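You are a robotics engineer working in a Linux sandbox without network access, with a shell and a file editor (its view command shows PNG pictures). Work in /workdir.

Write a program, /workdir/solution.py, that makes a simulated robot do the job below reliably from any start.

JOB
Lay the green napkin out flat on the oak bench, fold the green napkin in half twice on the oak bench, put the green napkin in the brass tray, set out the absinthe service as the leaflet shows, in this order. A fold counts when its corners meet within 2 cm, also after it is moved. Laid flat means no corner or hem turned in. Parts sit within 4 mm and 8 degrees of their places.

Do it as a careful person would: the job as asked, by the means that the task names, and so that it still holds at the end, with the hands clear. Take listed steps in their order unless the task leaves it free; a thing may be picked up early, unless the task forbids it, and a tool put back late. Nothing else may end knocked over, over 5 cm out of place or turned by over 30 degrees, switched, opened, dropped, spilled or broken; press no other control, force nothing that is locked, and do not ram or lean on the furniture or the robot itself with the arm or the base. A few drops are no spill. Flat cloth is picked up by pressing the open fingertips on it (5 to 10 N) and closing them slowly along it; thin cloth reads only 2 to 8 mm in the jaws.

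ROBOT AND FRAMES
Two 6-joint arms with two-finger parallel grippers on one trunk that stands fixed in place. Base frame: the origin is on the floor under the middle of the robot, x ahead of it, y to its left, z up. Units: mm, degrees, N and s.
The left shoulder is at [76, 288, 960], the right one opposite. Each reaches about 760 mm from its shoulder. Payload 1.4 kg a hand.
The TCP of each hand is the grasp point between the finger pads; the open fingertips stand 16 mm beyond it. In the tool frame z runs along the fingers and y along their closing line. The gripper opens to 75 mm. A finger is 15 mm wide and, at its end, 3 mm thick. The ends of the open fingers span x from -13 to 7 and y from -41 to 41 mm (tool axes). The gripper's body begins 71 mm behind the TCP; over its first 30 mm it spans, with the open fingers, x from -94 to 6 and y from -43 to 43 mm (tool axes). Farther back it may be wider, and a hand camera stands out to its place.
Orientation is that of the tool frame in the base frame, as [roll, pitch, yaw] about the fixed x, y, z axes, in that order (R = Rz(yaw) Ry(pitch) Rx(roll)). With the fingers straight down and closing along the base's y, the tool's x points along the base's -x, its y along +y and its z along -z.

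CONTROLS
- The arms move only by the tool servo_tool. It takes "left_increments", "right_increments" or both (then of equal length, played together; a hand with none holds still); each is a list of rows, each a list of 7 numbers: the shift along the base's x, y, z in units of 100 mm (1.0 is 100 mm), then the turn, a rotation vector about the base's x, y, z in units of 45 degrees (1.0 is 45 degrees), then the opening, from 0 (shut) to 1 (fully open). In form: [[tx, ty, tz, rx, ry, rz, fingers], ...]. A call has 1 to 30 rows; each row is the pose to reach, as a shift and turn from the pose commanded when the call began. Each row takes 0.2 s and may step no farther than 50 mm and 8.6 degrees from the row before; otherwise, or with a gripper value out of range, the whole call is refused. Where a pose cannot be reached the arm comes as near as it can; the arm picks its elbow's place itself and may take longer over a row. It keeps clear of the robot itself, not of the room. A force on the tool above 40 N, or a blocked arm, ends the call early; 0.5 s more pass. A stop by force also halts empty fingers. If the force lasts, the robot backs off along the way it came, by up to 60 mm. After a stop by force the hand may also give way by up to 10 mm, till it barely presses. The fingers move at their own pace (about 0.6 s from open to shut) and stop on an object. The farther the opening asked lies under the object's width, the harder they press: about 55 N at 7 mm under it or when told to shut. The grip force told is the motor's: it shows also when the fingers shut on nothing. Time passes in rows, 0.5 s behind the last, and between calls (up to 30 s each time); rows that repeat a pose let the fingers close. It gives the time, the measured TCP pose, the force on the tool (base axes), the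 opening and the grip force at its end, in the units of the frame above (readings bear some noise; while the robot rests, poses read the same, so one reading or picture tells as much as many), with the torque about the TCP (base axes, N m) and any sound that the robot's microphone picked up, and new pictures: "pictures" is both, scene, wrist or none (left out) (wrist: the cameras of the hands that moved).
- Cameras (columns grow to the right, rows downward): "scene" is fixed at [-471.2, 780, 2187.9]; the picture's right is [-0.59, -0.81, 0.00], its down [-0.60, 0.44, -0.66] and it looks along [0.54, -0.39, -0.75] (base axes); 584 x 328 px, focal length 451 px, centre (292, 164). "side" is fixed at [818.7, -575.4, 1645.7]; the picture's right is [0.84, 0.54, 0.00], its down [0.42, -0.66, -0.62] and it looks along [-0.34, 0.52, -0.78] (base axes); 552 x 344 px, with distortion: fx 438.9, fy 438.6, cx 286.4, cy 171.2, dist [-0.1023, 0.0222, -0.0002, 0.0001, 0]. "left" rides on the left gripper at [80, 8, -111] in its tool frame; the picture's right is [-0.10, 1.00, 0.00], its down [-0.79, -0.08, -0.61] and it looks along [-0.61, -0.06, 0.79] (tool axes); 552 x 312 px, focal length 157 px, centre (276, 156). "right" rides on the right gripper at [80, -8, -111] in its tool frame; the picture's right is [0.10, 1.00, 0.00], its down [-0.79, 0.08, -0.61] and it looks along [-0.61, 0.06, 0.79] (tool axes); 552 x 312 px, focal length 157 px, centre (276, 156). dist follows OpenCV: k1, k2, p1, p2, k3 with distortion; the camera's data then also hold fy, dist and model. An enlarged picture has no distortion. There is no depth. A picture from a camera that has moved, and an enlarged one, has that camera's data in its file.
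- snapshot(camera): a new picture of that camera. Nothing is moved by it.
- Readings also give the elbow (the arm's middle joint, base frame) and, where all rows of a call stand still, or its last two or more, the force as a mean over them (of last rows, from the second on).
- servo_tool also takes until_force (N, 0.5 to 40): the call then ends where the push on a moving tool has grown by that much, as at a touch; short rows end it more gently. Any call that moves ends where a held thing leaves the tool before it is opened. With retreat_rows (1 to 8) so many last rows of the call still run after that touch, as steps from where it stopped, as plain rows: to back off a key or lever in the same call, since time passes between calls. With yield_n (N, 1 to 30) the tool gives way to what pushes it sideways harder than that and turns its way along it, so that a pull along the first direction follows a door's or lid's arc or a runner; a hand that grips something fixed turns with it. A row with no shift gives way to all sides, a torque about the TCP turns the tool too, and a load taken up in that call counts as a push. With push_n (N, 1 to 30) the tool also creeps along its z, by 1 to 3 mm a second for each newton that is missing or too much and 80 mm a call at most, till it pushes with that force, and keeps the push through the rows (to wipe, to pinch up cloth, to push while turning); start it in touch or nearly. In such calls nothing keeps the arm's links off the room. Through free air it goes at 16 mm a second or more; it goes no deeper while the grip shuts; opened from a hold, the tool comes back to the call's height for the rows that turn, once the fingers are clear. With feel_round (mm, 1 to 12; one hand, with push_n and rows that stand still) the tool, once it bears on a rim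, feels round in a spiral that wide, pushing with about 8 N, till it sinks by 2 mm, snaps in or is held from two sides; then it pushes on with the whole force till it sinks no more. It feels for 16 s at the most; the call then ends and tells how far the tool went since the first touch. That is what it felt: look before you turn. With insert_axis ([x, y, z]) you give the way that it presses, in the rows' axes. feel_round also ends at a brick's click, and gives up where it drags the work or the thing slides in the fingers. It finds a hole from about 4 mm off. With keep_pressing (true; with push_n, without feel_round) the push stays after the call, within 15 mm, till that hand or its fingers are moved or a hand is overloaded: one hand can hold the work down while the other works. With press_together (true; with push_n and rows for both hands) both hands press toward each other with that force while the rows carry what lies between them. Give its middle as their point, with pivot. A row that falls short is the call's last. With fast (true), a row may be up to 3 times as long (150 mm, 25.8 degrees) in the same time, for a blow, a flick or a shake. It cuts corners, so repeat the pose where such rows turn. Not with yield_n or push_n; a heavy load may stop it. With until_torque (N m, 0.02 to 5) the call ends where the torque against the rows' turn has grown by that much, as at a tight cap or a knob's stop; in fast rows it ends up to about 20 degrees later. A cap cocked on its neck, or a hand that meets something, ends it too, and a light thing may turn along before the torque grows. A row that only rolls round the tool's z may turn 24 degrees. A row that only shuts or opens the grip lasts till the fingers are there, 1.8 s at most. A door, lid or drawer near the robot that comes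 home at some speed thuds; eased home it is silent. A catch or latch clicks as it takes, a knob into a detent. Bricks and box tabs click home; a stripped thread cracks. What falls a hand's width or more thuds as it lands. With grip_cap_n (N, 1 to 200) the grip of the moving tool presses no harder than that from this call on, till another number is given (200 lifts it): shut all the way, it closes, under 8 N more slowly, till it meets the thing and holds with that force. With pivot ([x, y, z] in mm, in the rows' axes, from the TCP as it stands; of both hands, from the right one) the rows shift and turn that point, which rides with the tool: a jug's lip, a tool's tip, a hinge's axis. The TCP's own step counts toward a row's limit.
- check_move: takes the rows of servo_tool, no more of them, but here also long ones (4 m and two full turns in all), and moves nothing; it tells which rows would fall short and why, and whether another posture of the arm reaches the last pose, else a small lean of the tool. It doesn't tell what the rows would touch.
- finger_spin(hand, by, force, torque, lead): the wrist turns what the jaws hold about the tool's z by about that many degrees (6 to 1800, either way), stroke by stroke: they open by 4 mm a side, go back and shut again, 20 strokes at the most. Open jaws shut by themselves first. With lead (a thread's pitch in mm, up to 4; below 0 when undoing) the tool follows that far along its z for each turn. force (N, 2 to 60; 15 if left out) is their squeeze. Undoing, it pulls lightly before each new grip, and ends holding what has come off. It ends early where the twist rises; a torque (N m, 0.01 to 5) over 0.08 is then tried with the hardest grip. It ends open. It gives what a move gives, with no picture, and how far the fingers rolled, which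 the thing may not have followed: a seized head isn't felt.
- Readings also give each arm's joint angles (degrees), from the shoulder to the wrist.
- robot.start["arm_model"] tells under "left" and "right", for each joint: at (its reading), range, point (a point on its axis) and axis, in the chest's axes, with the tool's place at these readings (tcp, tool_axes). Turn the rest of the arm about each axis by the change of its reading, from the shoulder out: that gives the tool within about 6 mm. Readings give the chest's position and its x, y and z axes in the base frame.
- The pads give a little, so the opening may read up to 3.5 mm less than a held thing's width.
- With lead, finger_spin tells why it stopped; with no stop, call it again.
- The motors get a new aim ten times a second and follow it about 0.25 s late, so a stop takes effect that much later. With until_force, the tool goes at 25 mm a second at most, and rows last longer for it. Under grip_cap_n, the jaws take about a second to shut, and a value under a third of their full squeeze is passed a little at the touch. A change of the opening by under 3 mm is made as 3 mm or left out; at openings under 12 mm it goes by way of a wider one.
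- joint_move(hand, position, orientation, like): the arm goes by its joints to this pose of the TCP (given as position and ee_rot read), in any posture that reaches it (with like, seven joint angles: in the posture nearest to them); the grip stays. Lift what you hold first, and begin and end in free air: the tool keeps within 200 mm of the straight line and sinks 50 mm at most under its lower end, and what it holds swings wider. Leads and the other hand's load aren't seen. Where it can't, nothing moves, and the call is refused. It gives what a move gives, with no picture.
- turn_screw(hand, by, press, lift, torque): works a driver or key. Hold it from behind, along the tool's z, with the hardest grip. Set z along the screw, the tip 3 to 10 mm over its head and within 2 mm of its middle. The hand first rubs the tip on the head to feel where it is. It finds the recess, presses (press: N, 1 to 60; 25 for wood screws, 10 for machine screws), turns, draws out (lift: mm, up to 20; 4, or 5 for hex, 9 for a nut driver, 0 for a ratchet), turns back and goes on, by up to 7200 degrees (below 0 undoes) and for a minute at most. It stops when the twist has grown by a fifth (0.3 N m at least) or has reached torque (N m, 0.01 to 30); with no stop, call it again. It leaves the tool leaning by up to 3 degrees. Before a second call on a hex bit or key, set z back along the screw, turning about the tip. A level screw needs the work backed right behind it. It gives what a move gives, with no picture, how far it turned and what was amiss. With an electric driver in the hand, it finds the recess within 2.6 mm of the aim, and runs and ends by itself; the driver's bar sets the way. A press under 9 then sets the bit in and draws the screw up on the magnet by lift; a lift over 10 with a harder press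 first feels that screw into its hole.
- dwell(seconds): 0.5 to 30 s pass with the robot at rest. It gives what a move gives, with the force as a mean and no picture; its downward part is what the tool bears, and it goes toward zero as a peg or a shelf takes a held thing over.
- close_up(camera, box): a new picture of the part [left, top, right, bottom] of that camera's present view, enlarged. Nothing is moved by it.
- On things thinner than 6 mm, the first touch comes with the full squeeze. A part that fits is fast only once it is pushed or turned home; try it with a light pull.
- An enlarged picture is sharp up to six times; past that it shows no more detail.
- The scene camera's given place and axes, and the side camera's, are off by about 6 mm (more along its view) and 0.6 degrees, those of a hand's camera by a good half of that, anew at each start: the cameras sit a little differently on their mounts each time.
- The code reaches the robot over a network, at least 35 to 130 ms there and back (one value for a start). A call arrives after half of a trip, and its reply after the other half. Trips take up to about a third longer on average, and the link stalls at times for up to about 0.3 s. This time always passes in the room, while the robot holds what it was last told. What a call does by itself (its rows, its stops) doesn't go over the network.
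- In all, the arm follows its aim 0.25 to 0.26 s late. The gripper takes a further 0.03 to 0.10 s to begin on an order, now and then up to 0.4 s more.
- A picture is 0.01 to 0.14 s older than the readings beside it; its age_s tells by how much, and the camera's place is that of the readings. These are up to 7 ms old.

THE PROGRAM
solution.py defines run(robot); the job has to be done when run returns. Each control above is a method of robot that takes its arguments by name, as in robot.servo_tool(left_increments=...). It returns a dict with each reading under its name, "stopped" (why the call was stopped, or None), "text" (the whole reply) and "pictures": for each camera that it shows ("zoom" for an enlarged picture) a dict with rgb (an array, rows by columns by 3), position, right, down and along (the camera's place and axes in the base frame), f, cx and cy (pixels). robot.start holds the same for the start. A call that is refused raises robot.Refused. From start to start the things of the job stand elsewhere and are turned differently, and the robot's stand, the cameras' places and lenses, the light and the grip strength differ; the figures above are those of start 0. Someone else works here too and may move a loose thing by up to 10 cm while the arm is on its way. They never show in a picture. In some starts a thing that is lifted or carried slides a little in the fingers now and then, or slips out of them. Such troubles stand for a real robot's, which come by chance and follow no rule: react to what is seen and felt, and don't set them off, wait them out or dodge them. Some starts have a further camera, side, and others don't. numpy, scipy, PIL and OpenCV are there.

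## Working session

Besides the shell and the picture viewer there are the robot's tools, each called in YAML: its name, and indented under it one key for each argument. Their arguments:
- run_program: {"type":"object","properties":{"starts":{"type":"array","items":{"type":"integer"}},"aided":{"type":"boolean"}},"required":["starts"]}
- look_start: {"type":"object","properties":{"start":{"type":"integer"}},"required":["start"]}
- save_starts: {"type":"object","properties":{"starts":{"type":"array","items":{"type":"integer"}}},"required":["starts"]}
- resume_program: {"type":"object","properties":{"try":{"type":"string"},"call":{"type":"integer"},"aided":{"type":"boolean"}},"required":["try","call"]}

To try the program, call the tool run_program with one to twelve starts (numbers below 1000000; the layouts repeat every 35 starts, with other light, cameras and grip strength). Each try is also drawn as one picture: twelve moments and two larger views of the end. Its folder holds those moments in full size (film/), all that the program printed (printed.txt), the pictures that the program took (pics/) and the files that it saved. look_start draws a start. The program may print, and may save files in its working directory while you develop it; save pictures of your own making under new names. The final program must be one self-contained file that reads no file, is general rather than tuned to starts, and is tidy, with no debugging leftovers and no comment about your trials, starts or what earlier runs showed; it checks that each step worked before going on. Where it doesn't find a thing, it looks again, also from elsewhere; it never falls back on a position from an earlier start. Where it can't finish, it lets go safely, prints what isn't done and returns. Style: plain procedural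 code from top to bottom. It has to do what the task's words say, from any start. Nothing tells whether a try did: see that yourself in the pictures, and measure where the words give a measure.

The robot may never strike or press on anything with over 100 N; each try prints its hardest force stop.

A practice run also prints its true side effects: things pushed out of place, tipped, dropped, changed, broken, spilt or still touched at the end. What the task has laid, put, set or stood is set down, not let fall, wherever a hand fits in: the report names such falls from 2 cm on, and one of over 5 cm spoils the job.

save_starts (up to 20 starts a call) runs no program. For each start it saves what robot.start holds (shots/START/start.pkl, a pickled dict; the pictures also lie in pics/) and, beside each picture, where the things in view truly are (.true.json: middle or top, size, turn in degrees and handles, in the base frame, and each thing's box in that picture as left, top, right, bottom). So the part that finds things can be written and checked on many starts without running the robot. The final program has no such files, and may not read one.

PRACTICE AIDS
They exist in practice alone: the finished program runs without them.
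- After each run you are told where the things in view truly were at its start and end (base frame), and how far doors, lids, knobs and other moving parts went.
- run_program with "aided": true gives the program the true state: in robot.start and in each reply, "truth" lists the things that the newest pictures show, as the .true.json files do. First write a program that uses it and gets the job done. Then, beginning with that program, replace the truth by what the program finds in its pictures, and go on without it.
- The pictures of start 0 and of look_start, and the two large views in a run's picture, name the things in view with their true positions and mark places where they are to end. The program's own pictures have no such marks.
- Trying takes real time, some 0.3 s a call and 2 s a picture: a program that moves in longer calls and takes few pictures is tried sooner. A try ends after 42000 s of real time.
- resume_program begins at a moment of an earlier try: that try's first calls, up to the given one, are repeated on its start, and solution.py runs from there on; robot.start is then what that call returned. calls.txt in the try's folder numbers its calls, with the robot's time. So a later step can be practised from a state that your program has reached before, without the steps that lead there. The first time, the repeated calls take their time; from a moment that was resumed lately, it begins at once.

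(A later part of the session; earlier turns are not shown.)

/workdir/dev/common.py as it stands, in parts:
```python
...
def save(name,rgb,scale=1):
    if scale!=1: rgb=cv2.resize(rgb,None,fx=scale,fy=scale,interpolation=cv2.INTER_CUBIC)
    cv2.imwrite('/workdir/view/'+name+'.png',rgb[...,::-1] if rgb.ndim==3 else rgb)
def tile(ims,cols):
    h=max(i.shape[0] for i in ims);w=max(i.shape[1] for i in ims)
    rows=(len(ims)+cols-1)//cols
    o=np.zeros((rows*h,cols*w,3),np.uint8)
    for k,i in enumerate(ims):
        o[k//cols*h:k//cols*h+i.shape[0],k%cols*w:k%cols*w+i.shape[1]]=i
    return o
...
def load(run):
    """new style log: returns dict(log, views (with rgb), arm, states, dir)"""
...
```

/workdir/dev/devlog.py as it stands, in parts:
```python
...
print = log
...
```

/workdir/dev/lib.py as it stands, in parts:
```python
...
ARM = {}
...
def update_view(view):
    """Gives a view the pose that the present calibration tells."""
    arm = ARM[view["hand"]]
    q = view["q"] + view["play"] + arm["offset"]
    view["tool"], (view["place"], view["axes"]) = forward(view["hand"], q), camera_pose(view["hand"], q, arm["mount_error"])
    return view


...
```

```bash
cd /workdir; for s in 281 285 289; do echo "== $s"; cut -c1-170 runs/088_start$s/dev.txt | head -42; done
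```

```text
== 281
fit 0.8986539984164688 189.0 115.80994394672155 [510.3  109.88 736.  ] (array([409.72, 346.72, 757.  ]), np.float64(0.5))
== mark cal call 36 t=51.5 real 149
   tray [410. 354. 757.] 1.0 0.5
goal [409.72 465.89 757.  ]
slid #44 t=97.4 left p=[410.7 572.9 764.8] miss=[  1.  -15.   -0.2] r=3.3 F=[-1.1, -4.5, 1.4] open=0.0 gf=37.2
   tray [410. 453. 757.] -0.5 0.61
== mark parked call 50 t=108.8 real 192
   flat? 0.151 [[433.0, 40.0], [530.0, -11.0], [607.0, 220.0], [492.0, 248.0]] [ 1. 31. 52.  1.] [217. 110. 244. 118.] [118, 118, 113, 114]
== pass 40 heap 1 0
   bite 1.6 True
dragged #68 [[430, 118, 736], [516, 12, 737], [494, 330, 738], [455, 330, 736]] 0.23 882.0
== mark dragged call 68 t=158.6 real 265
   corners [([518.0, 16.0], 118, 3.6), ([453.0, 36.0], 44, 13.4), ([411.0, 709.0], -115, 20.9), ([372.0, 709.0], -54, 22.7)]
   take 13 right lean 24 body->-152 cam->-152 q=[39. 68. 53. 36. 95. 11.]
free #107 [[399, 101, 736], [542, 123, 736], [379, 199, 742], [400, 192, 737]] 0.24 786.0
   sides [ 91. 145. 180.  23.] diag [100. 158.] h [0. 0. 6. 1.]
== mark free call 107 t=247.2 real 497
   flat? 0.217 [[285.0, 151.0], [490.0, 20.0], [579.0, 158.0], [375.0, 290.0]] [46. 40. 33. 40.] [164. 243. 164. 243.] [66, 97, 59, 103]
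== pass 110 heap 1 0
   bite 0.0 False
   bite 0.0 False
   bite 1.7 True
dragged #141 [[330, 206, 736], [530, 121, 736], [399, 217, 736], [424, 373, 831]] 0.28 888.0
== mark dragged call 141 t=331.6 real 623
   corners [([541.0, 118.0], 176, 8.7), ([534.0, 86.0], 131, 14.3), ([285.0, 699.0], -44, 15.8), ([455.0, 699.0], -131, 16.5)]
dragged #153 [[335, 235, 736], [388, 27, 736], [462, 111, 736], [369, 311, 819]] 0.32 877.0
== mark dragged call 153 t=373.5 real 749
   corners [([382.0, 20.0], 85, 12.2)]
   take 3 right lean 6 body->174 cam->174 q=[46. 64. 58. 54. 95. 52.]
taut 326 #177 [[334, 88, 911], [370, -73, 956], [417, 143, 778], [368, 277, 1033]] 0.22 1084.0
triangle #182 [[420, 79, 736], [542, -56, 745], [305, 156, 736], [552, 273, 746]] 0.51 784.0
== mark triangle call 182 t=443.3 real 980
free #189 [[420, 79, 736], [543, -55, 751], [305, 156, 736], [552, 276, 746]] 0.52 778.0
   sides [237. 183. 318. 275.] diag [138. 331.] h [ 0. 15.  0. 10.]
== mark free call 189 t=457.9 real 994
   flat? 0.501 [[314.0, 152.0], [497.0, -120.0], [760.0, 59.0], [574.0, 334.0]] [  0.  78. 166.  32.] [317. 328. 319. 332.] [56, 117, 116, 7]
Traceback (most recent call last):
  File "solution.py", line 1731, in run
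    main(robot)
    ~~~~^^^^^^^
  File "solution.py", line 1847, in main
    cloth(robot)
== 285
fit 0.9418890781752792 183.0 113.30994394672155 [500.18 123.1  736.  ] (array([395.22, 474.22, 757.  ]), np.float64(88.0))
== mark cal call 36 t=51.4 real 162
   tray [391. 474. 757.] 87.5 0.52
goal [391.22 474.22 757.  ]
== mark parked call 41 t=83.8 real 182
   flat? 0.151 [[428.0, 43.0], [531.0, -4.0], [592.0, 248.0], [476.0, 276.0]] [ 0. 31. 52. 36.] [237. 114. 259. 120.] [120, 118, 117, 115]
== pass 40 heap 1 0
   bite 0.0 False
   bite 1.4 True
!! call 61 stopped in row 17 (left hand): the held thing left the tool; the commanded pose is now the measured one []
dragged #62 [[432, 111, 742], [505, 1, 736], [459, 295, 741], [455, 272, 742]] 0.26 799.0
== mark dragged call 62 t=137.8 real 267
free #69 [[432, 111, 742], [505, 1, 736], [459, 295, 741], [455, 272, 742]] 0.26 799.0
   sides [163. 132. 298.  23.] diag [186. 276.] h [6. 0. 5. 6.]
== mark free call 69 t=149.3 real 278
   flat? 0.226 [[373.0, 324.0], [442.0, -2.0], [586.0, 29.0], [517.0, 355.0]] [39. 36. 61. 57.] [147. 333. 147. 333.] [123, 110, 123, 112]
== pass 110 heap 1 0
   take 50 left lean 36 body->-153 cam->27 q=[  45.   55.   94.   18.  124. -113.]
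dragged #107 [[398, 289, 736], [403, 359, 810], [388, 239, 736], [443, 60, 736]] 0.32 885.0
== mark dragged call 107 t=249.2 real 443
   corners [([459.0, 59.0], 142, 6.0), ([523.0, 699.0], -141, 17.1), ([414.0, 699.0], -53, 17.3)]
   take 9 right lean 18 body->-128 cam->-128 q=[46. 65. 57. 40. 88. -6.]
taut 374 #133 [[456, 127, 896], [416, 307, 1016], [362, 117, 818], [355, -61, 1041]] 0.28 1092.0
triangle #138 [[537, 135, 736], [565, 269, 736], [321, 105, 736], [539, -67, 740]] 0.55 791.0
== mark triangle call 138 t=320.6 real 673
   corners [([320.0, 105.0], 3, 2.0), ([657.0, 290.0], -152, 8.8), ([609.0, -85.0], 144, 18.9)]
   take 6 left lean 12 body->93 cam->-87 q=[ 21.  34. 123.  19.  79. 114.]
taut 283 #172 [[468, -40, 841], [400, 281, 856], [424, 268, 1110], [402, 1, 1089]] 0.18 1152.0
   carry cost 21.9
swept #175 [[578, -42, 752], [522, 270, 736], [331, 266, 735], [304, -5, 737]] 0.67 775.0
free #183 [[576, -44, 752], [522, 270, 736], [264, 308, 736], [262, -14, 736]] 0.75 762.0
   sides [316. 319. 261. 322.] diag [471. 385.] h [16.  0.  0.  0.]
== mark free call 183 t=418.8 real 1011
   flat? 0.751 [[231.0, -55.0], [571.0, -69.0], [586.0, 294.0], [259.0, 305.0]] [30. 31. 54.  2.] [361. 340. 363. 327.] [14, 38, 31, 22]
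   stroke 10 [89. 48.] left lean 12 body->172 cam->102 q=[ 13.  47.  93.  28.  91. -65.] 2 [-25. -47.] right lean 0 body->-180 cam->-92 q=[ 56.  45.  96.  38.  90. -31.]
stroked #212 [[620, -6, 748], [616, 297, 739], [307, 349, 737], [304, 24, 737]] 0.83 759.0
   sides [318. 303. 313. 325.] diag [473. 415.] h [12.  3.  1.  1.]
   flat? 0.817 [[300.0, -5.0], [612.0, 1.0], [625.0, 335.0], [302.0, 347.0]] [5. 4. 4. 1.] [352. 312. 334. 323.] [21, 31, 2, 1]
   stroke 4 [-66. -40.] left lean 0 body->-180 cam->117 q=[  1.  25. 134.  21.  90. -61.] 19 [ 23. -88.] right lean 22 body->-147 cam->-44 q=[  37.   70.   52.   36.   92
stroked #239 [[631, -86, 736], [606, 276, 736], [258, 298, 740], [315, -15, 737]] 0.83 756.0
   sides [324. 363. 349. 318.] diag [535. 412.] h [0. 0. 4. 1.]
   flat? 0.814 [[233.0, -56.0], [625.0, -79.0], [644.0, 276.0], [250.0, 297.0]] [73.  5. 40.  4.] [354. 392. 355. 395.] [39, 28, 4, 53]
== 289
fit 0.9124193883919285 187.0 166.30994394672155 [503.57 173.29 736.  ] (array([412.72, 527.72, 757.  ]), np.float64(81.5))
== mark cal call 36 t=49.9 real 146
   tray [410. 527. 757.] 81.5 0.51
goal [409.72 530.73 757.  ]
== mark parked call 41 t=83.3 real 168
   flat? 0.156 [[432.0, 95.0], [538.0, 48.0], [589.0, 288.0], [472.0, 293.0]] [ 1. 31. 43.  1.] [202. 116. 246. 117.] [120, 120, 117, 115]
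== pass 40 heap 1 0
   bite 1.9 True
dragged #59 [[428, 163, 736], [517, 60, 736], [509, 352, 736], [494, 378, 758]] 0.24 876.0
== mark dragged call 59 t=131.3 real 238
   corners [([519.0, 71.0], 115, 1.9), ([457.0, 91.0], 45, 13.4), ([460.0, 701.0], -131, 16.7), ([405.0, 701.0], -44, 18.3)]
   take 18 right lean 36 body->-155 cam->-155 q=[ 45.  67.  57.  21. 101.  16.]
free #96 [[401, 170, 736], [547, 124, 736], [379, 250, 736], [456, 246, 763]] 0.23 780.0
   sides [ 98. 153. 210.  82.] diag [ 83. 155.] h [ 0.  0.  0. 27.]
== mark free call 96 t=210.2 real 479
   flat? 0.191 [[343.0, 255.0], [478.0, 69.0], [598.0, 182.0], [441.0, 348.0]] [ 0. 30. 57. 53.] [135. 230. 165. 229.] [112, 94, 72, 109]
== pass 110 heap 1 0
   bite 0.0 False
   bite 0.0 False
   bite 0.0 False
dragged #143 [[371, 352, 736], [497, 225, 736], [427, 430, 870], [519, 429, 800]] 0.24 891.0
== mark dragged call 143 t=323.8 real 709
   corners [([494.0, 240.0], 159, 5.4), ([435.0, 212.0], 83, 11.6), ([310.0, 699.0], -46, 15.8), ([575.0, 699.0], -133, 17.0)]
dragged #154 [[308, 307, 736], [320, 212, 736], [339, 338, 859], [419, 337, 785]] 0.2 880.0
== mark dragged call 154 t=357.0 real 848
   corners [([369.0, 161.0], 109, 10.1), ([407.0, 301.0], -167, 17.4)]
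free #167 [[313, 265, 736], [311, 204, 736], [503, 220, 769], [555, 241, 743]] 0.19 788.0
   sides [243.  61. 195.  62.] diag [198. 247.] h [ 0.  0. 33.  7.]
== mark free call 167 t=388.0 real 944
   flat? 0.143 [[269.0, 249.0], [292.0, 137.0], [586.0, 229.0], [568.0, 309.0]] [40. 31.  9. 43.] [305. 115. 309.  83.] [121, 102, 123, 110]
Traceback (most recent call last):
  File "solution.py", line 1731, in run
    main(robot)
    ~~~~^^^^^^^
  File "solution.py", line 1847, in main
    cloth(robot)
    ~~~~~^^^^^^^
  File "solution.py", line 1842, in cloth
    shape = fold_napkin(JOB['heap'])
  File "solution.py", line 1541, in fold_napkin
    shape = spread_napkin(shape, first)
  File "solution.py", line 1396, in spread_napkin
```

```bash
cd /workdir; cat dev/src/30_cloth.py
```

```text
# ---------------------------------------------------------------- handling cloth

def stances(plans):
    """Tool axes for each hand, with level fingertips, and their cost.

    A plan is the place on the bench, the headings allowed for the closing line, the best one first,
    and a place that the hand is to get to later with the turn about the upright that it will have made there.
    """
    options = {}
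    for hand, (place, lines, later, spin) in plans.items():
        choices = [(touching(place, axes, 0), axes, abs(lean) / 2 + abs(wrap(line - lines[0], 180)))
                   for line in lines for quarter in (90, -90) for lean in range(-36, 37, 6)
                   for axes in [pointing(line + quarter, lean)]]
        costs = np.array([cost + strain(hand, *pose, alone=len(plans) > 1) + max(0, abs(yaw_of(hand, pose) + spin - heading(later - SHOULDER[hand])) - 105)
                          for *pose, cost in choices])
        best = np.argsort(costs)[:30]
        options[hand] = [choices[k][1] for k in best], costs[best], np.array([balls(hand, *choices[k][:2]) for k in best])
    if len(options) == 1:
        return {hand: axes[0] for hand, (axes, _, _) in options.items()}, min(costs)
    (one, one_cost, a), (other, other_cost, b) = options.values()
    a, b = a[:, None, :, None], b[None, :, None]
    room = (length(a[..., :3] - b[..., :3]) - a[..., 3] - b[..., 3]).min((2, 3))
    costs = one_cost[:, None] + other_cost + 3 * np.maximum(0, 15 - room)
    i, j = np.unravel_index(costs.argmin(), costs.shape)
    return dict(zip(options, (one[i], other[j]))), costs[i, j]


def touching(place, axes, opening):
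    """The tool's place at which its fingertips, their middle over `place`, meet the bench."""
    tips = np.array([[x, y, 16] for x in (-9, 5) for y in (-opening / 2, opening / 2)]) @ axes.T
    return at_height(place - tips[tips[:, 2] < tips[:, 2].min() + 4].mean(0) * [1, 1, 0], BENCH - tips[:, 2].min())


def set_down(poses, force, within=6):
    """Lowers the fingertips from over these poses onto the bench, anew where they land aside, and presses them on it."""
    aims, astray = {hand: place for hand, (place, _) in poses.items()}, list(poses)
    for _ in range(3):
        glide({hand: (aims[hand] + 15 * Z, poses[hand][1]) for hand in astray}, free=False)
        raise_by(astray, -12, 5, free=False)
        misses = {hand: (tool(hand)[0] - poses[hand][0]) * [1, 1, 0] for hand in astray}
        astray = [hand for hand, miss in misses.items() if abs(miss @ poses[hand][1][:, 1]) > within]
        if not astray:
            break
        for hand in astray:
            aims[hand] = aims[hand] - 0.7 * misses[hand]
    raise_by(poses, -3, push=-force * Z, free=False)


def work_fingers(ways, opening):
    """Slowly opens or shuts the pressed fingers, while each hand goes its way along the bench. The last 13 mm go in one step."""
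    goals = {hand: (ARM[hand]["aim"][0] + way, ARM[hand]["aim"][1]) for hand, way in ways.items()}
    for _ in range(3):
        count = 1 + int(max(abs(ARM[hand]["opening"] - opening) for hand in ways) / 5)
        paths = {hand: [joints(hand, *pose) for pose in line(ARM[hand]["aim"], goals[hand], 35, count)] for hand in ways}
        grips = {hand: np.linspace(ARM[hand]["grip"], opening, count + 1)[1:] for hand in ways}
        reply = send({hand: orders_for(hand, path) for hand, path in paths.items()},
                     {hand: np.where(grip < 13, 13 * (opening > 0), grip) for hand, grip in grips.items()})
        if not reply["stopped"]:
            break
    for hand in ways:
        ARM[hand]["aim"] = goals[hand]


def ruck(poses, force, within=6):
    """Presses the open fingertips on the cloth at these poses and draws it up between them."""
    set_down(poses, force, within)
    work_fingers({hand: 0 * Z for hand in poses}, 15)


def ease_off(hands, height):
    raise_by(hands, 2, push=0 * Z, free=False)
    raise_by(hands, height - 2, free=False)


def grip_ruck(hands):
    """Lifts the fingertips off the bench and grips the cloth between them, gently at first, then hard."""
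    ease_off(hands, 4)
    for cap in (6, 20, 200):
        set_fingers(list(hands), 0, grip_cap_n=cap)
    for hand in [hand for hand in hands if ARM[hand]["opening"] > 5 and JOB["reply"][hand + "_gripper_force"] < 35]:
        log('   snap', hand, ARM[hand]['opening'])  #dev
        set_fingers(hand, ARM[hand]["opening"] + 5)
        set_fingers(hand, 0)
    raise_by(hands, 8, free=False)


def pinch(grips, width=50, force=3):
    """Pinches up the cloth with one hand or both. A grip is the place between the open fingertips and the tool's axes."""
    poses = {hand: (touching(place, axes, width), axes) for hand, (place, axes) in grips.items()}
    travel({hand: raised(hand, pose, BENCH + 100) for hand, pose in poses.items()}, grip=width)
    for extra in (0, 3):
        ruck(poses, force + extra)
        grip_ruck(poses)
        poses = {hand: pose for hand, pose in poses.items() if not holds(hand)}
        if not poses:
            break
        set_fingers(list(poses), width)
    raise_by(grips, 20, free=False)
    return not poses


def fingertips(hand):
    place, axes = tool(hand)
    return place + axes @ [-2, 0, 16]


def span():
    return length(tool("left")[0] - tool("right")[0])


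def holds(hand):
    return 0.5 < ARM[hand]["opening"] < 20 and JOB["reply"][hand + "_gripper_force"] > 6


def course(start, stops):
    """The hands' poses on the way through stops, each giving every hand a place and the axes wished for, and the highest cost on it."""
    wished, poses, worst = start, [start], 0
    for stop in stops:
        count = max(1 + int(max(length(stop[hand][0] - wished[hand][0]) / 80, length(turn_of(stop[hand][1] @ wished[hand][1].T)) / 30)) for hand in stop)
        for wishes in zip(*(line(wished[hand], stop[hand], 0, count) for hand in stop)):
            found, cost = easiest(dict(zip(stop, wishes)), poses[-1])
            poses, worst = poses + [found], max(worst, cost)
        wished = stop
    return poses, worst


def carry(stops, step=30):
    """Takes the hands together through stops, each giving every hand a place and the axes wished for."""
    poses, cost = course({hand: ARM[hand]["aim"] for hand in stops[0]}, stops)
    log('   carry cost', round(cost, 1)) if cost > 10 else None  #dev
    paths = {hand: [] for hand in stops[0]}
    for start, end in zip(poses, poses[1:]):
        count = max(len(line(start[hand], end[hand], step)) for hand in paths)
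        for hand in paths:
            paths[hand] += line(start[hand], end[hand], step, count)
    return follow(paths, free=False)


def facing(hand, way):
    """Upright axes at which the finger on the side of the cloth's body stands towards this heading, as far as the wrist turns."""
    return pointing(np.clip(yaw_of(hand) + wrap(way - 90 * ARM[hand]["inner"] - yaw_of(hand)), -120, 120))


def pair(x, z, apart, way=90):
    """A stop for both hands side by side over the lane, the cloth's body turned so far from straight ahead towards the other hand."""
    return {hand: (np.array([x, JOB["lane"] + side * apart / 2, z]), facing(hand, -side * way)) for hand, side in SIDE.items()}


def stretch(x, z, apart, most=500):
    """Draws the hands apart till the cloth is taut between them. Returns its length there."""
    for apart in np.arange(apart + 25, most + 25, 25):
        carry([pair(x, z, apart, 70)])
        if apart - span() > 10:
            break
    return span()


def inside(corner, least):
    """The first spot on a corner's bisector, at least so far from its tip, at which there is room for a finger."""
    spots, posts = corner["tip"] + np.outer(least + np.arange(0, 90, 5), along(corner["inward"])), np.array(JOB["posts"])
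    free = (spots[:, 0] > max(JOB["front"] + 12, 222)) & ((cdist(spots[:, :2], posts[:, :2]) - posts[:, 2]).min(1) > 20)
    return spots[free.argmax()]


def corner_grips(corners, way, width=50):
    """Grips a little inside these corners, so that their tips are not creased, and their cost. `way` is as for `pair`, where the cloth will be laid."""
    spots = {hand: inside(corner, width - 25) + width / 2 * along(corner["inward"]) for hand, corner in corners.items()}
    axes, cost = stances({hand: (spots[hand], corner["inward"] + np.array([0, -10, 10]), np.array([400, JOB["lane"] + 150 * SIDE[hand], 0]),
                                 wrap(-way * SIDE[hand] - corner["inward"])) for hand, corner in corners.items()})
    return {hand: (spots[hand], axes[hand]) for hand in corners}, cost


def take_corners(corners, way=45, width=50):
    """Pinches the cloth at flat corners. Tells whether all are held."""
    grips, cost = corner_grips(corners, way, width)
    log('   take', round(cost), *[desc(h, at_height(p, 751), a) for h, (p, a) in grips.items()])  #dev
    for hand, corner in corners.items():
        ARM[hand]["inner"] = np.sign(grips[hand][1][:, 1] @ along(corner["inward"]))
    return cost < 150 and pinch(grips, width)


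def let_go(places, width=70):
    """Sets the held cloth down at these places and strokes the pinched ridges out flat with the opening fingers."""
    inward = {hand: heading(ARM[hand]["inner"] * ARM[hand]["aim"][1][:, 1]) for hand in places}
    poses = {}
    for hand, place in places.items():
        options = [pointing(inward[hand] - 90 * ARM[hand]["inner"] + spin, lean) for spin in (0, -15, 15, -30, 30) for lean in range(-36, 37, 6)]
        end = at_height(place, BENCH + 16) - width / 2 * along(inward[hand])
        axes = min(options, key=lambda axes: strain(hand, end, axes) + length(turn_of(axes @ ARM[hand]["aim"][1].T)) / 2)
        poses[hand] = touching(place, axes, 0), axes
    glide({hand: (place + 22 * Z, axes) for hand, (place, axes) in poses.items()}, 20, free=False)
    set_down(poses, 2.5)
    work_fingers({hand: -ARM[hand]["inner"] * axes[:, 1] * width / 2 for hand, (_, axes) in poses.items()}, width)
    ease_off(places, 90)


def survey(middle, half=200):
    """The napkin's outline, each quarter of this square seen from two sides."""
    views = []
    for hand, side in SIDE.items():
        stand_back(other_hand(hand))
        for ahead in (-1, 1) if half > 170 else (0,):
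            views += inspect(hand, square_round(middle + np.array([ahead, side, 0]) * half / 2 * abs(ahead), half * (1 - 0.35 * abs(ahead))), 2, 25, 350)
    return outline(views)


# ---------------------------------------------------------------- spreading the napkin

def find_napkin(middle, half):
    """The napkin's outline; where it reaches beyond the square that is looked at, it is looked at anew."""
    for _ in range(3):
        shape = survey(middle, half)
        if shape is None:
            middle, half = np.array([430, JOB["lane"], BENCH]), 280
            continue
        low, high = shape[0].min(0), shape[0].max(0)
        if max((middle - low)[:2].max(), (high - middle)[:2].max()) < half + 25:
            break
        middle, half = (low + high) / 2, max(160, (high - low).max() / 2 + 25)
    if shape is None:
        raise Unfinished("the napkin is not to be seen")
    return shape


def napkin_ends(shape):
    """The four corners of the nearly open napkin: near right, far right, far left, near left."""
    points = bounding_corners(shape)
    points = np.roll(points, -np.argmin(points @ [1, 1, 0]), 0)
    return [corner_at(shape, shape[0][np.argmin(length(shape[0] - point))]) for point in points]


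def dents(shape, tips):
    """For each hem between these corners: the point of its outline that lies farthest in, the heading inward, and how far in that is."""
    found = []
    for start, end in zip(tips, np.roll(tips, -1, 0)):
        inward = np.cross(Z, unit(end - start))
        hem = shape[0][length(shape[0] - (start + end) / 2) < NAPKIN / 3]
        depths = np.r_[(hem - start) @ inward, 0]
        found.append(dict(tip=np.r_[hem, [(start + end) / 2]][depths.argmax()], inward=heading(inward), fault=depths.max()))
    return found


def lies_flat(shape):
    """Tells whether this outline is that of the whole napkin, with no corner or hem turned in."""
    tips = four_corners(shape)
    short, sides = cdist(tips, shape[0]).min(1), length(tips - np.roll(tips, 1, 0))
    log('   flat?', round(area(shape[0]) / NAPKIN ** 2, 3), tips[:, :2].round().tolist(), short.round(), sides.round(), [round(c['fault']) for c in dents(shape, tips)])  #dev
    return (area(shape[0]) > 0.95 * NAPKIN ** 2 and short.max() < 11 and abs(sides - NAPKIN).max() < 14
            and max(dent["fault"] for dent in dents(shape, tips)) < 11)


def put_down():
    """Lays what the hands hold of the napkin down along the lane and lets go of it."""
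    hands = [hand for hand in SIDE if holds(hand) and ARM[hand]["aim"][0][2] > 830]
    for hand in SIDE.keys() - hands:
        set_fingers(hand, 60)
        raise_by([hand], max(1, 880 - ARM[hand]["aim"][0][2]))
        stand_back(hand)
    if hands:
        stops = [pair(x, z, min(span(), 300) if len(hands) == 2 else 100) for x, z in ((330, 1000), (540, 790))]
        carry([{hand: stop[hand] for hand in hands} for stop in stops])
        set_fingers(hands, 60)
        raise_by(hands, 70)


def lay_out(back):
    """Stretches the napkin between two neighbouring corners and lays it out, trailing to the far side (`back` 1) or the near one (-1).

    Its hem meets the bench at a shallow slope, so that it is swept out and not tucked under; so do the held corners, the other way.
    """
    carry([pair(400, 1000, 240, 70), pair(400, 1130, 240, 70)])
    apart = stretch(400, 1130, 230) - 6
    spy(f'taut {apart:.0f}', (400, JOB['lane'], 900), 330)  #dev
    if not all(map(holds, SIDE)):
        return put_down()
    start = np.clip(JOB["front"] + 455, 640, 655) if back > 0 else max(JOB["front"] + 20, 215)
    carry([pair(start - back * way, z, apart - narrow, 90 - back * spin) for way, z, narrow, spin in
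           ((0, 1110, 0, 20), (15, 1075, 0, 20), (115, 1032, 0, 25), (310, 815, 0, 45), (262, 768, 50, 45), (320, 765, 0, 45))], 20)
    spy('swept', (420, JOB['lane'], 760), 290)  #dev
    let_go({hand: ARM[hand]["aim"][0] for hand in SIDE})


def trailing_corner(hand, middle, half, way, fits):
    """The corner of the napkin that this hand sees round there and whose tip fits, else its end that way; None if there is neither."""
    shape = outline(inspect(hand, square_round(middle, half)))
    if shape is None:
        return None
    log('   corners', [(c['tip'][:2].round().tolist(), round(c['inward']), round(float(c['fault']), 1)) for c in flat_corners(shape)[:4]])  #dev
    ends = sorted((point for point, gap in zip(*shape) if gap < 20 and fits(point)), key=lambda point: -point @ along(way))
    options = [corner for corner in flat_corners(shape) if corner["fault"] < 7 and fits(corner["tip"])] + [corner_at(shape, end) for end in ends[:1]]
    return options[0] if options else None


def take_heap(shape, side):
    """Takes the crumpled napkin into the left hand by its end towards the heading `side`, by its upper folds alone if that can be."""
    middle = shape[0].mean(0)
    end = shape[0][np.argmax((shape[0] - middle) @ along(side))]
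    inward = heading(middle - end)
    place = end + 30 * along(inward)
    axes = stances({"left": (place, inward + np.array([0, 20, -20]), place, 0)})[0]["left"]
    ARM["left"]["inner"] = np.sign(axes[:, 1] @ along(inward))
    travel({"left": (touching(place, axes, 50) + 110 * Z, axes)}, grip=50)
    for farther, height in ((0, 15), (12, 12), (4, 7)):
        move("left", *(touching(place + farther * along(inward), axes, 50) + up * Z for up in (55, height)), step=20, grip=50, free=False)
        set_fingers("left", 0, rows=2)
        log('   bite', ARM['left']['opening'], holds('left'))  #dev
        raise_by(["left"], 40)
        if holds("left"):
            return True
    return pinch({"left": (place + 15 * along(inward), axes)}, 60, 4)


def trail_out(foot, path):
    """Takes the left hand over the napkin's foot and on to the left, by a path of ways and heights. Returns the corner that trails, or None."""
    axes = facing("left", -90)
    stand_back("right")
    carry([{"left": (at_height(foot + way * Y, z), turn(-25 * X * (z < 950)) @ axes)} for way, z in path], 25)
    spy('dragged', (400, JOB['lane'] + 50, 780), 290); mark('dragged')  #dev
    if not holds("left"):
        return None
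    return trailing_corner("right", foot + 70 * Y, 140, -90, lambda tip: tip[1] < min(fingertips("left")[1] - 190, 150))


def open_heap(shape, side, first=None):
    """Gets two neighbouring corners of the crumpled napkin into the hands. Tells whether it did.

    Drawn out by a corner, or else by its end towards the heading `side`, it ends in a corner; stretched between these two holds, it ends in another.
    """
    lane, corner = JOB["lane"], None
    stand_back("right")
    first = first or next((corner for corner in flat_corners(shape) if corner["fault"] < 5 and corner_grips({"left": corner}, 90)[1] < 60), None)
    if not (take_corners({"left": first}, 90) if first else take_heap(shape, side)):
        return False
    if not first:
        corner = trail_out(shape[0][shape[0][:, 1].argmin()] - 30 * X, ((150, 1000), (340, 890)))
    if holds("left") and not (corner and corner["fault"] < 7):
        touch = 1200 if first else 1140
        corner = trail_out(np.array([380, min(lane - 140, 0), 0]), ((190, 1000), (140, 1220), (0, 1220), (15, touch + 15), (145, touch - 50), (touch - 800, 880)))
    if not (corner and take_corners({"right": corner}, width=43)):
        return False
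    carry([pair(380, 1080, 280)])
    apart = stretch(380, 1080, 280) - 15
    nap(f'taut {apart:.0f}')  #dev
    if not all(map(holds, SIDE)):
        return False
    near = max(JOB["front"] + 80, 255)
    carry([pair(near + way, z, apart) for way, z in ((0, 1080), (10, 1035), (140, 970), (295, 790))], 25)
    set_fingers("left", 60)
    raise_by(["left"], 90)
    spy('triangle', (420, lane, 760), 290); mark('triangle')  #dev
    if corner["fault"] >= BLUNT:
        return False
    corner = trailing_corner("left", (near + 70, lane), 150, 180, lambda tip: tip[0] < near + 200 and 170 < length(tip - fingertips("right")) < 350)
    return bool(corner) and take_corners({"left": corner}) and holds("right")


def flat_pairs(shape):
    """Neighbouring corners for the two hands, each pair with the side to which the cloth lies from them and with its fault."""
    corners = [corner for corner in flat_corners(shape) if corner["fault"] < 6.5] + (napkin_ends(shape) if area(shape[0]) > 0.6 * NAPKIN ** 2 else [])
    pairs = []
    for left, right in ((left, right) for left in corners for right in corners):
        hem = left["tip"] - right["tip"]
        back = np.sign(along(left["inward"])[0])
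        if (length(hem) > 260 and abs(heading(hem) - 90) < 40 and abs(wrap(left["inward"] - heading(hem) + 180 - 45 * back)) < 30
                and abs(wrap(right["inward"] - heading(hem) + 45 * back)) < 30):
            cost = corner_grips({"left": left, "right": right}, 90 - 45 * back)[1]
            pairs += [({"left": left, "right": right}, back, max(left["fault"], right["fault"]) + cost / 25)] if cost < 150 else []
    return pairs


def dragging(hand, spots):
    """The easiest tool axes for the shut fingertips on and over these spots of the bench, and their cost."""
    out = heading(spots[0] - SHOULDER[hand])
    options = [(pointing(out + spin, lean, out + aside), lean / 2 + abs(spin) / 20)
               for spin in range(-105, 106, 35) for lean in (0, 12, 22, 32, 40, 46) for aside in (0, -35, 35)[:1 + lean]]
    costs = [cost + max(strain(hand, touching(spot, axes, 0) + up * Z, axes, alone=True) for spot in spots for up in (0, 50)) for axes, cost in options]
    return options[np.argmin(costs)][0], min(costs)


def stroke(corners, goals):
    """Presses the shut fingers on two opposite corners or hems of the napkin and draws them to their goals and a little apart."""
    spots = {hand: inside(corner, 20 if corner["fault"] < BLUNT else 35) for hand, corner in corners.items()}
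    ways = {hand: (goals[hand] - corners[hand]["tip"] + 12 * unit(goals[hand] - goals[other_hand(hand)])) * [1, 1, 0] for hand in SIDE}
    backs = {hand: 25 * along(corner["inward"]) for hand, corner in corners.items()}
    found = {hand: dragging(hand, [spots[hand], spots[hand] + backs[hand], spots[hand] + ways[hand]]) for hand in SIDE}
    axes = {hand: axes for hand, (axes, _) in found.items()}
    log('   stroke', *[f"{found[h][1]:.0f} {ways[h][:2].round()} " + desc(h, at_height(spots[h], 751), axes[h]) for h in axes])  #dev
    places = {hand: touching(spots[hand], axes[hand], 0) for hand in SIDE}
    if max(cost for _, cost in found.values()) > 90 or clearance({hand: (places[hand] + backs[hand], axes[hand]) for hand in SIDE}) < 0:
        return
    travel({hand: (places[hand] + backs[hand] + 60 * Z, axes[hand]) for hand in SIDE}, grip=0)
    glide({hand: (places[hand] + backs[hand] + 12 * Z, axes[hand]) for hand in SIDE}, free=False)
    glide({hand: (places[hand] + 5 * Z, axes[hand]) for hand in SIDE}, 10, free=False)
    raise_by(SIDE, -5, push=-3 * Z, free=False)
    shift(ways, 7, free=False)
    ease_off(SIDE, 50)


def smooth_out(shape, middle):
    """Draws the ridges out of the open napkin and the napkin to this middle, by its diagonals, then by its hems. Returns its outline."""
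    goals, done = middle + NAPKIN / 2 * np.array([[-1, -1, 0], [1, -1, 0], [1, 1, 0], [-1, 1, 0]]), []
    for least in (0.66, 0.72, 0.84, 0.92):
        ends = napkin_ends(shape)
        pulls = [(goal - end["tip"]) @ unit(goal - middle) for goal, end in zip(goals, ends)]
        if area(shape[0]) < least * NAPKIN ** 2 or lies_flat(shape) and max(pulls) < 25 and (sum(pulls) < 12 or len(done) > 1):
            break
        hems = dict(zip(SIDE, dents(shape, np.array([end["tip"] for end in ends]))[2::-2]))
        left, right = max((2, 0), (3, 1), key=lambda pair: max(pulls[k] for k in pair) - 100 * done.count(pair))
        if len(done) > 1 and max(hem["fault"] for hem in hems.values()) >= BLUNT:
            stroke(hems, {hand: hem["tip"] - 1.5 * hem["fault"] * along(hem["inward"]) for hand, hem in hems.items()})
        else:
            stroke({"left": ends[left], "right": ends[right]}, {"left": goals[left], "right": goals[right]})
        done.append((left, right))
        corners_(spy('stroked', (420, JOB['lane'], 760), 290)); say('s', JOB['robot'].truth['green napkin']['lies_open'], end=' ')  #dev
        shape = find_napkin(middle, 210)
    return shape


def spread_napkin(shape, first=None):
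    """Lays the napkin of this outline out flat in the lane, by the corner `first` if one is given. Returns its outline then."""
    middle, used = np.array([max(JOB["front"] + 215, 430), JOB["lane"], BENCH]), []
    for side in (60, 90, 40, 110, 60, 90, 40, 110, None)[-1 - JOB.get('passes', 8):]:
        shape = smooth_out(shape, middle)
        if lies_flat(shape):
            return shape
        if side is None:
            raise Unfinished("the napkin does not lie flat")
        corners, back, _ = min(flat_pairs(shape), key=lambda option: option[2] + 3 * used.count(option[1]), default=(None, 1, 0))
        if area(shape[0]) < 0.56 * NAPKIN ** 2 and (first or len(used) > 1):
            corners, back = None, 1
        used = used + [back] if corners else [1]
        log('== pass', side, 'pair' if corners else 'heap', back, _)  #dev
        if take_corners(corners, 90 - 45 * back) if corners else open_heap(shape, side, first):
            lay_out(back)
        else:
            put_down()
        t = spy('free', (420, JOB['lane'], 760), 290); corners_(t); mark('free'); say('pair' if corners else 'heap', back, JOB['robot'].truth['green napkin']['lies_open'], end=' ')  #dev
        shape, first = find_napkin(middle, 220), None
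```

```bash
cd /workdir/dev; sed -i 's/take_corners({"right": corner}, width=43)/take_corners({"right": corner})/' src/30_cloth.py
cat > pv.py <<'E'
import sys
from common import *
import lib
from lib import *
def part_views(run):
    L=load(run); ARM.update(L['arm'])
    for v in L['views']:
        if 'rgb' in v: update_view(v)
    T={t['name']:t for t in L['log'][0][2]['truth']}
    for e in L['log'][1:]:
        for t in e[2].get('truth',[]): T.setdefault(t['name'],t)
    return L,T
if __name__=='__main__':
    run,cols,scale=sys.argv[1],int(sys.argv[2]),float(sys.argv[3])
    L,T=part_views(run)
    ims=[v['rgb'] for p in sys.argv[4:] for v in L['views'] if p in v.get('part','')]
    save('z',tile(ims,cols),scale)
E
rm -f ../view/z.png; python pv.py 084_start140 2 1.7 board leaflet
```

```text
(no output)
```

View /workdir/view/z.png

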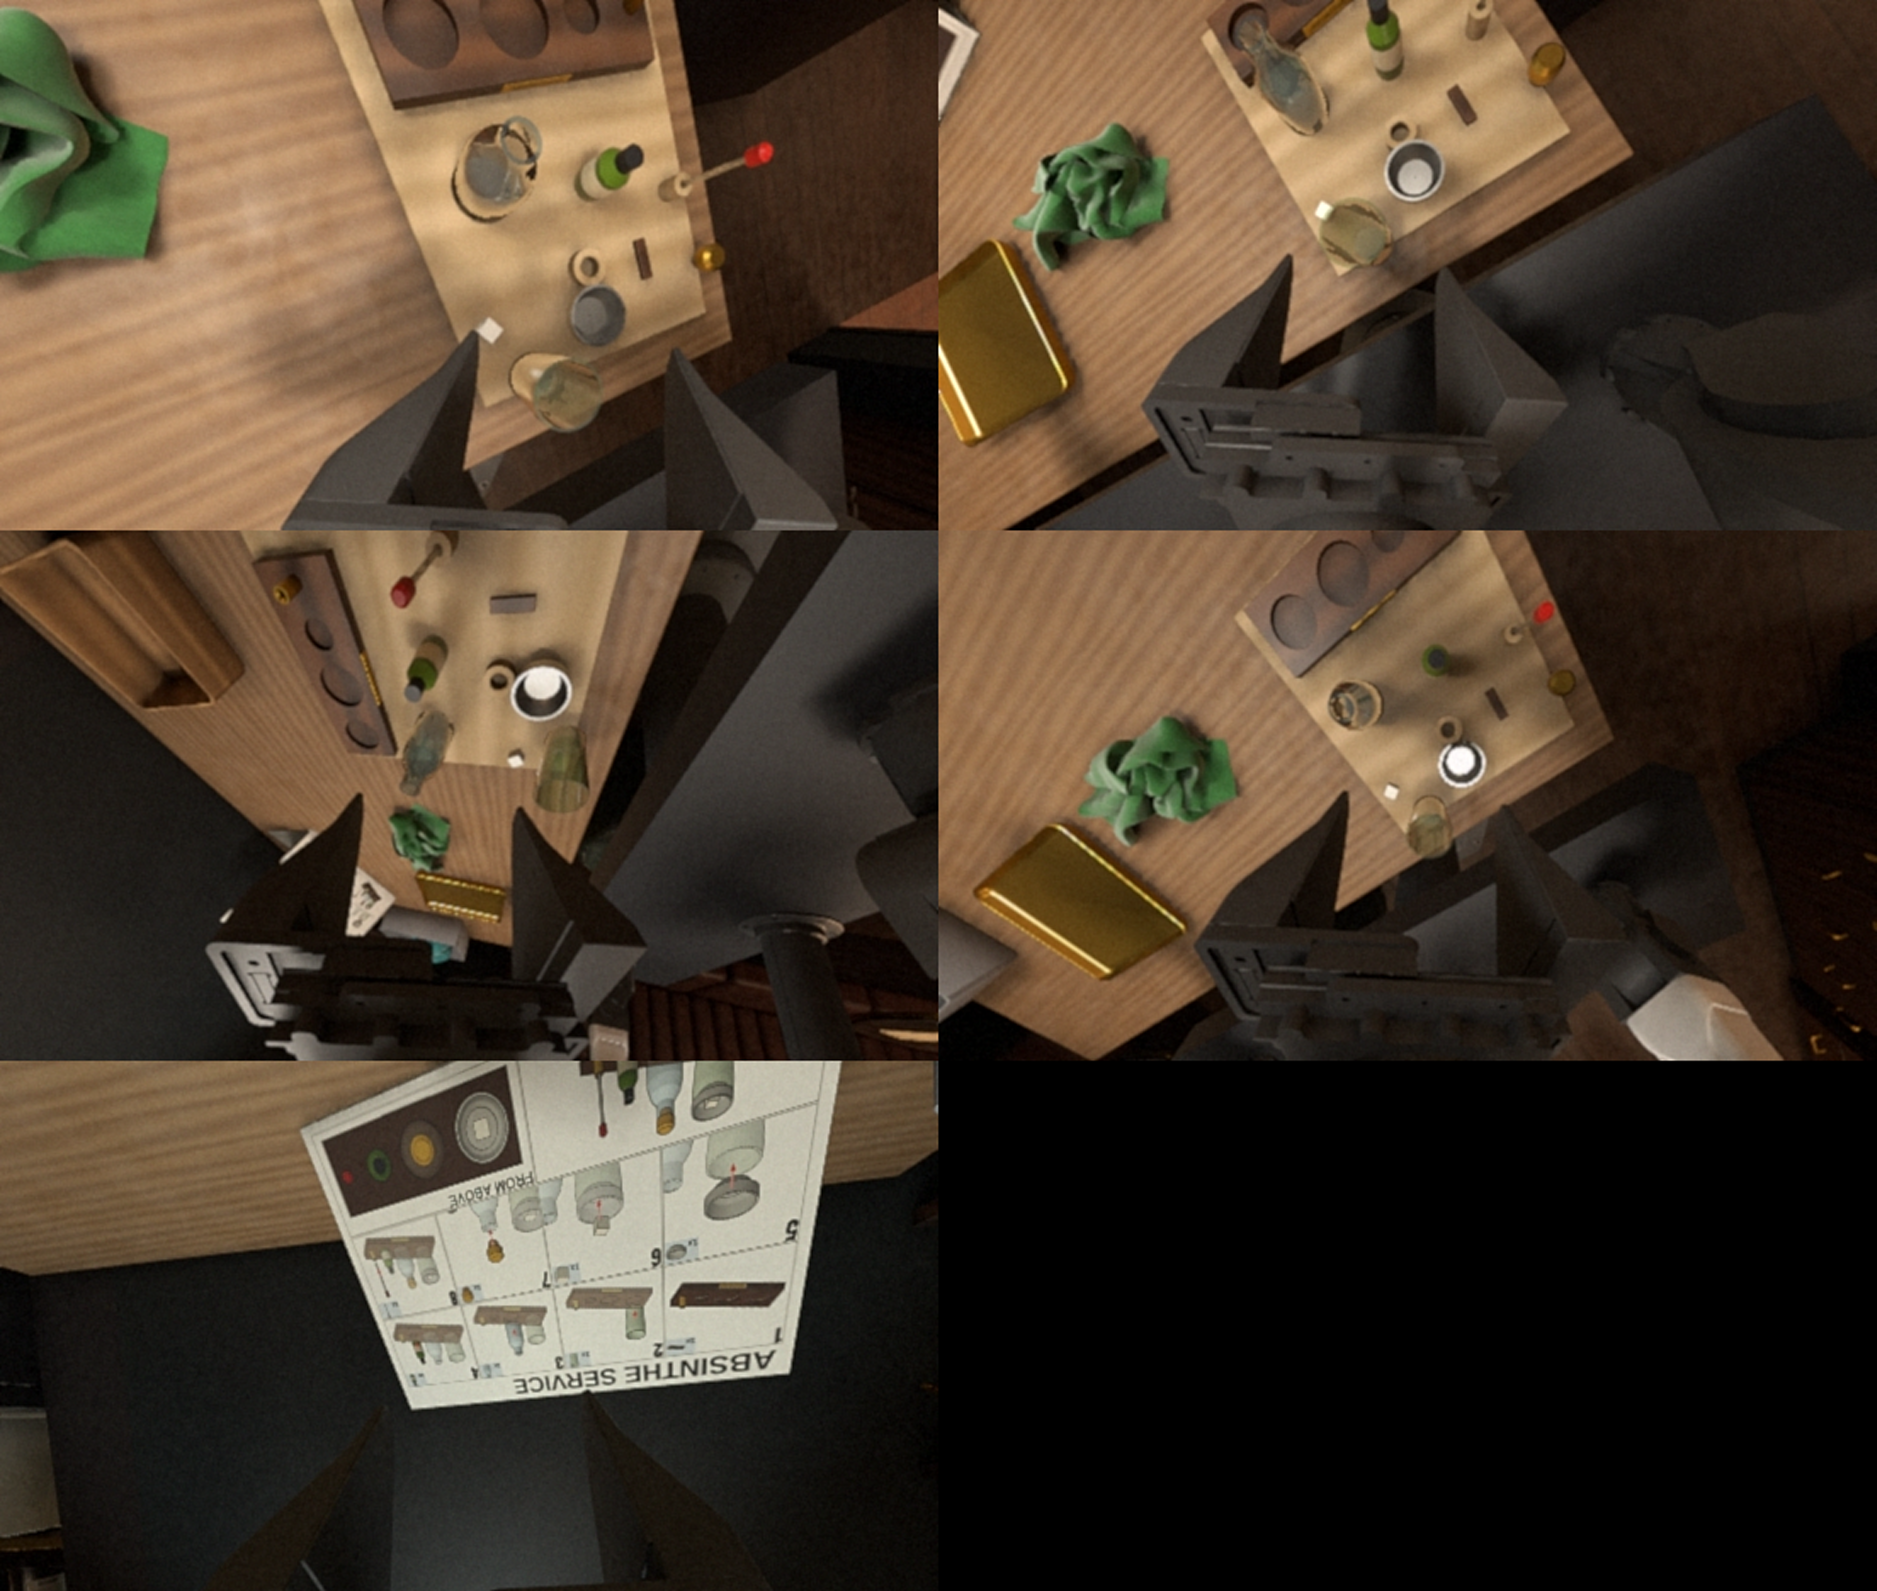

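```bash
cd /workdir/dev; cat > pv2.py <<'E'
from pv import *
run=sys.argv[1]; L,T=part_views(run)
ims=[v['rgb'][:,276-170:276+170] for p in sys.argv[2:] for v in L['views'] if v.get('part','').endswith(p)]
save('z',tile(ims,4))
for n,t in T.items():
    if any(n.endswith(p) for p in sys.argv[2:]): print({k:v for k,v in t.items() if k not in('box','boxes')})
E
rm -f ../view/z.png; python pv2.py 084_start140 glass carafe miniature bowl stopper stirrer | cut -c1-400
```

```text
{'name': 'reservoir glass', 'centre': [247.0, -173.0, 789.0], 'size': [57.0, 57.0, 90.0], 'yaw': 176.0, 'tilt': 0, 'foot_top_z': [744.0, 834.0]}
{'name': 'small carafe', 'centre': [411.0, -188.0, 800.0], 'size': [52.0, 52.0, 112.0], 'yaw': -63.0, 'tilt': 0, 'foot_top_z': [744.0, 856.0]}
{'name': 'absinthe miniature', 'centre': [394.0, -285.0, 784.0], 'size': [30.0, 30.0, 80.0], 'yaw': -148.0, 'tilt': 0, 'foot_top_z': [744.0, 824.0]}
{'name': 'dripper bowl', 'centre': [282.0, -248.0, 756.0], 'size': [58.0, 55.0, 24.0], 'yaw': -173.0, 'tilt': 0, 'foot_top_z': [744.0, 768.0]}
{'name': 'carafe stopper', 'centre': [294.0, -391.0, 759.0], 'size': [28.0, 28.0, 31.0], 'yaw': 71.0, 'tilt': 0, 'foot_top_z': [744.0, 775.0]}
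{'name': 'stirrer', 'centre': [369.0, -371.0, 803.0], 'size': [13.0, 12.0, 119.0], 'yaw': -91.0, 'tilt': 2, 'foot_top_z': [744.0, 863.0]}
```

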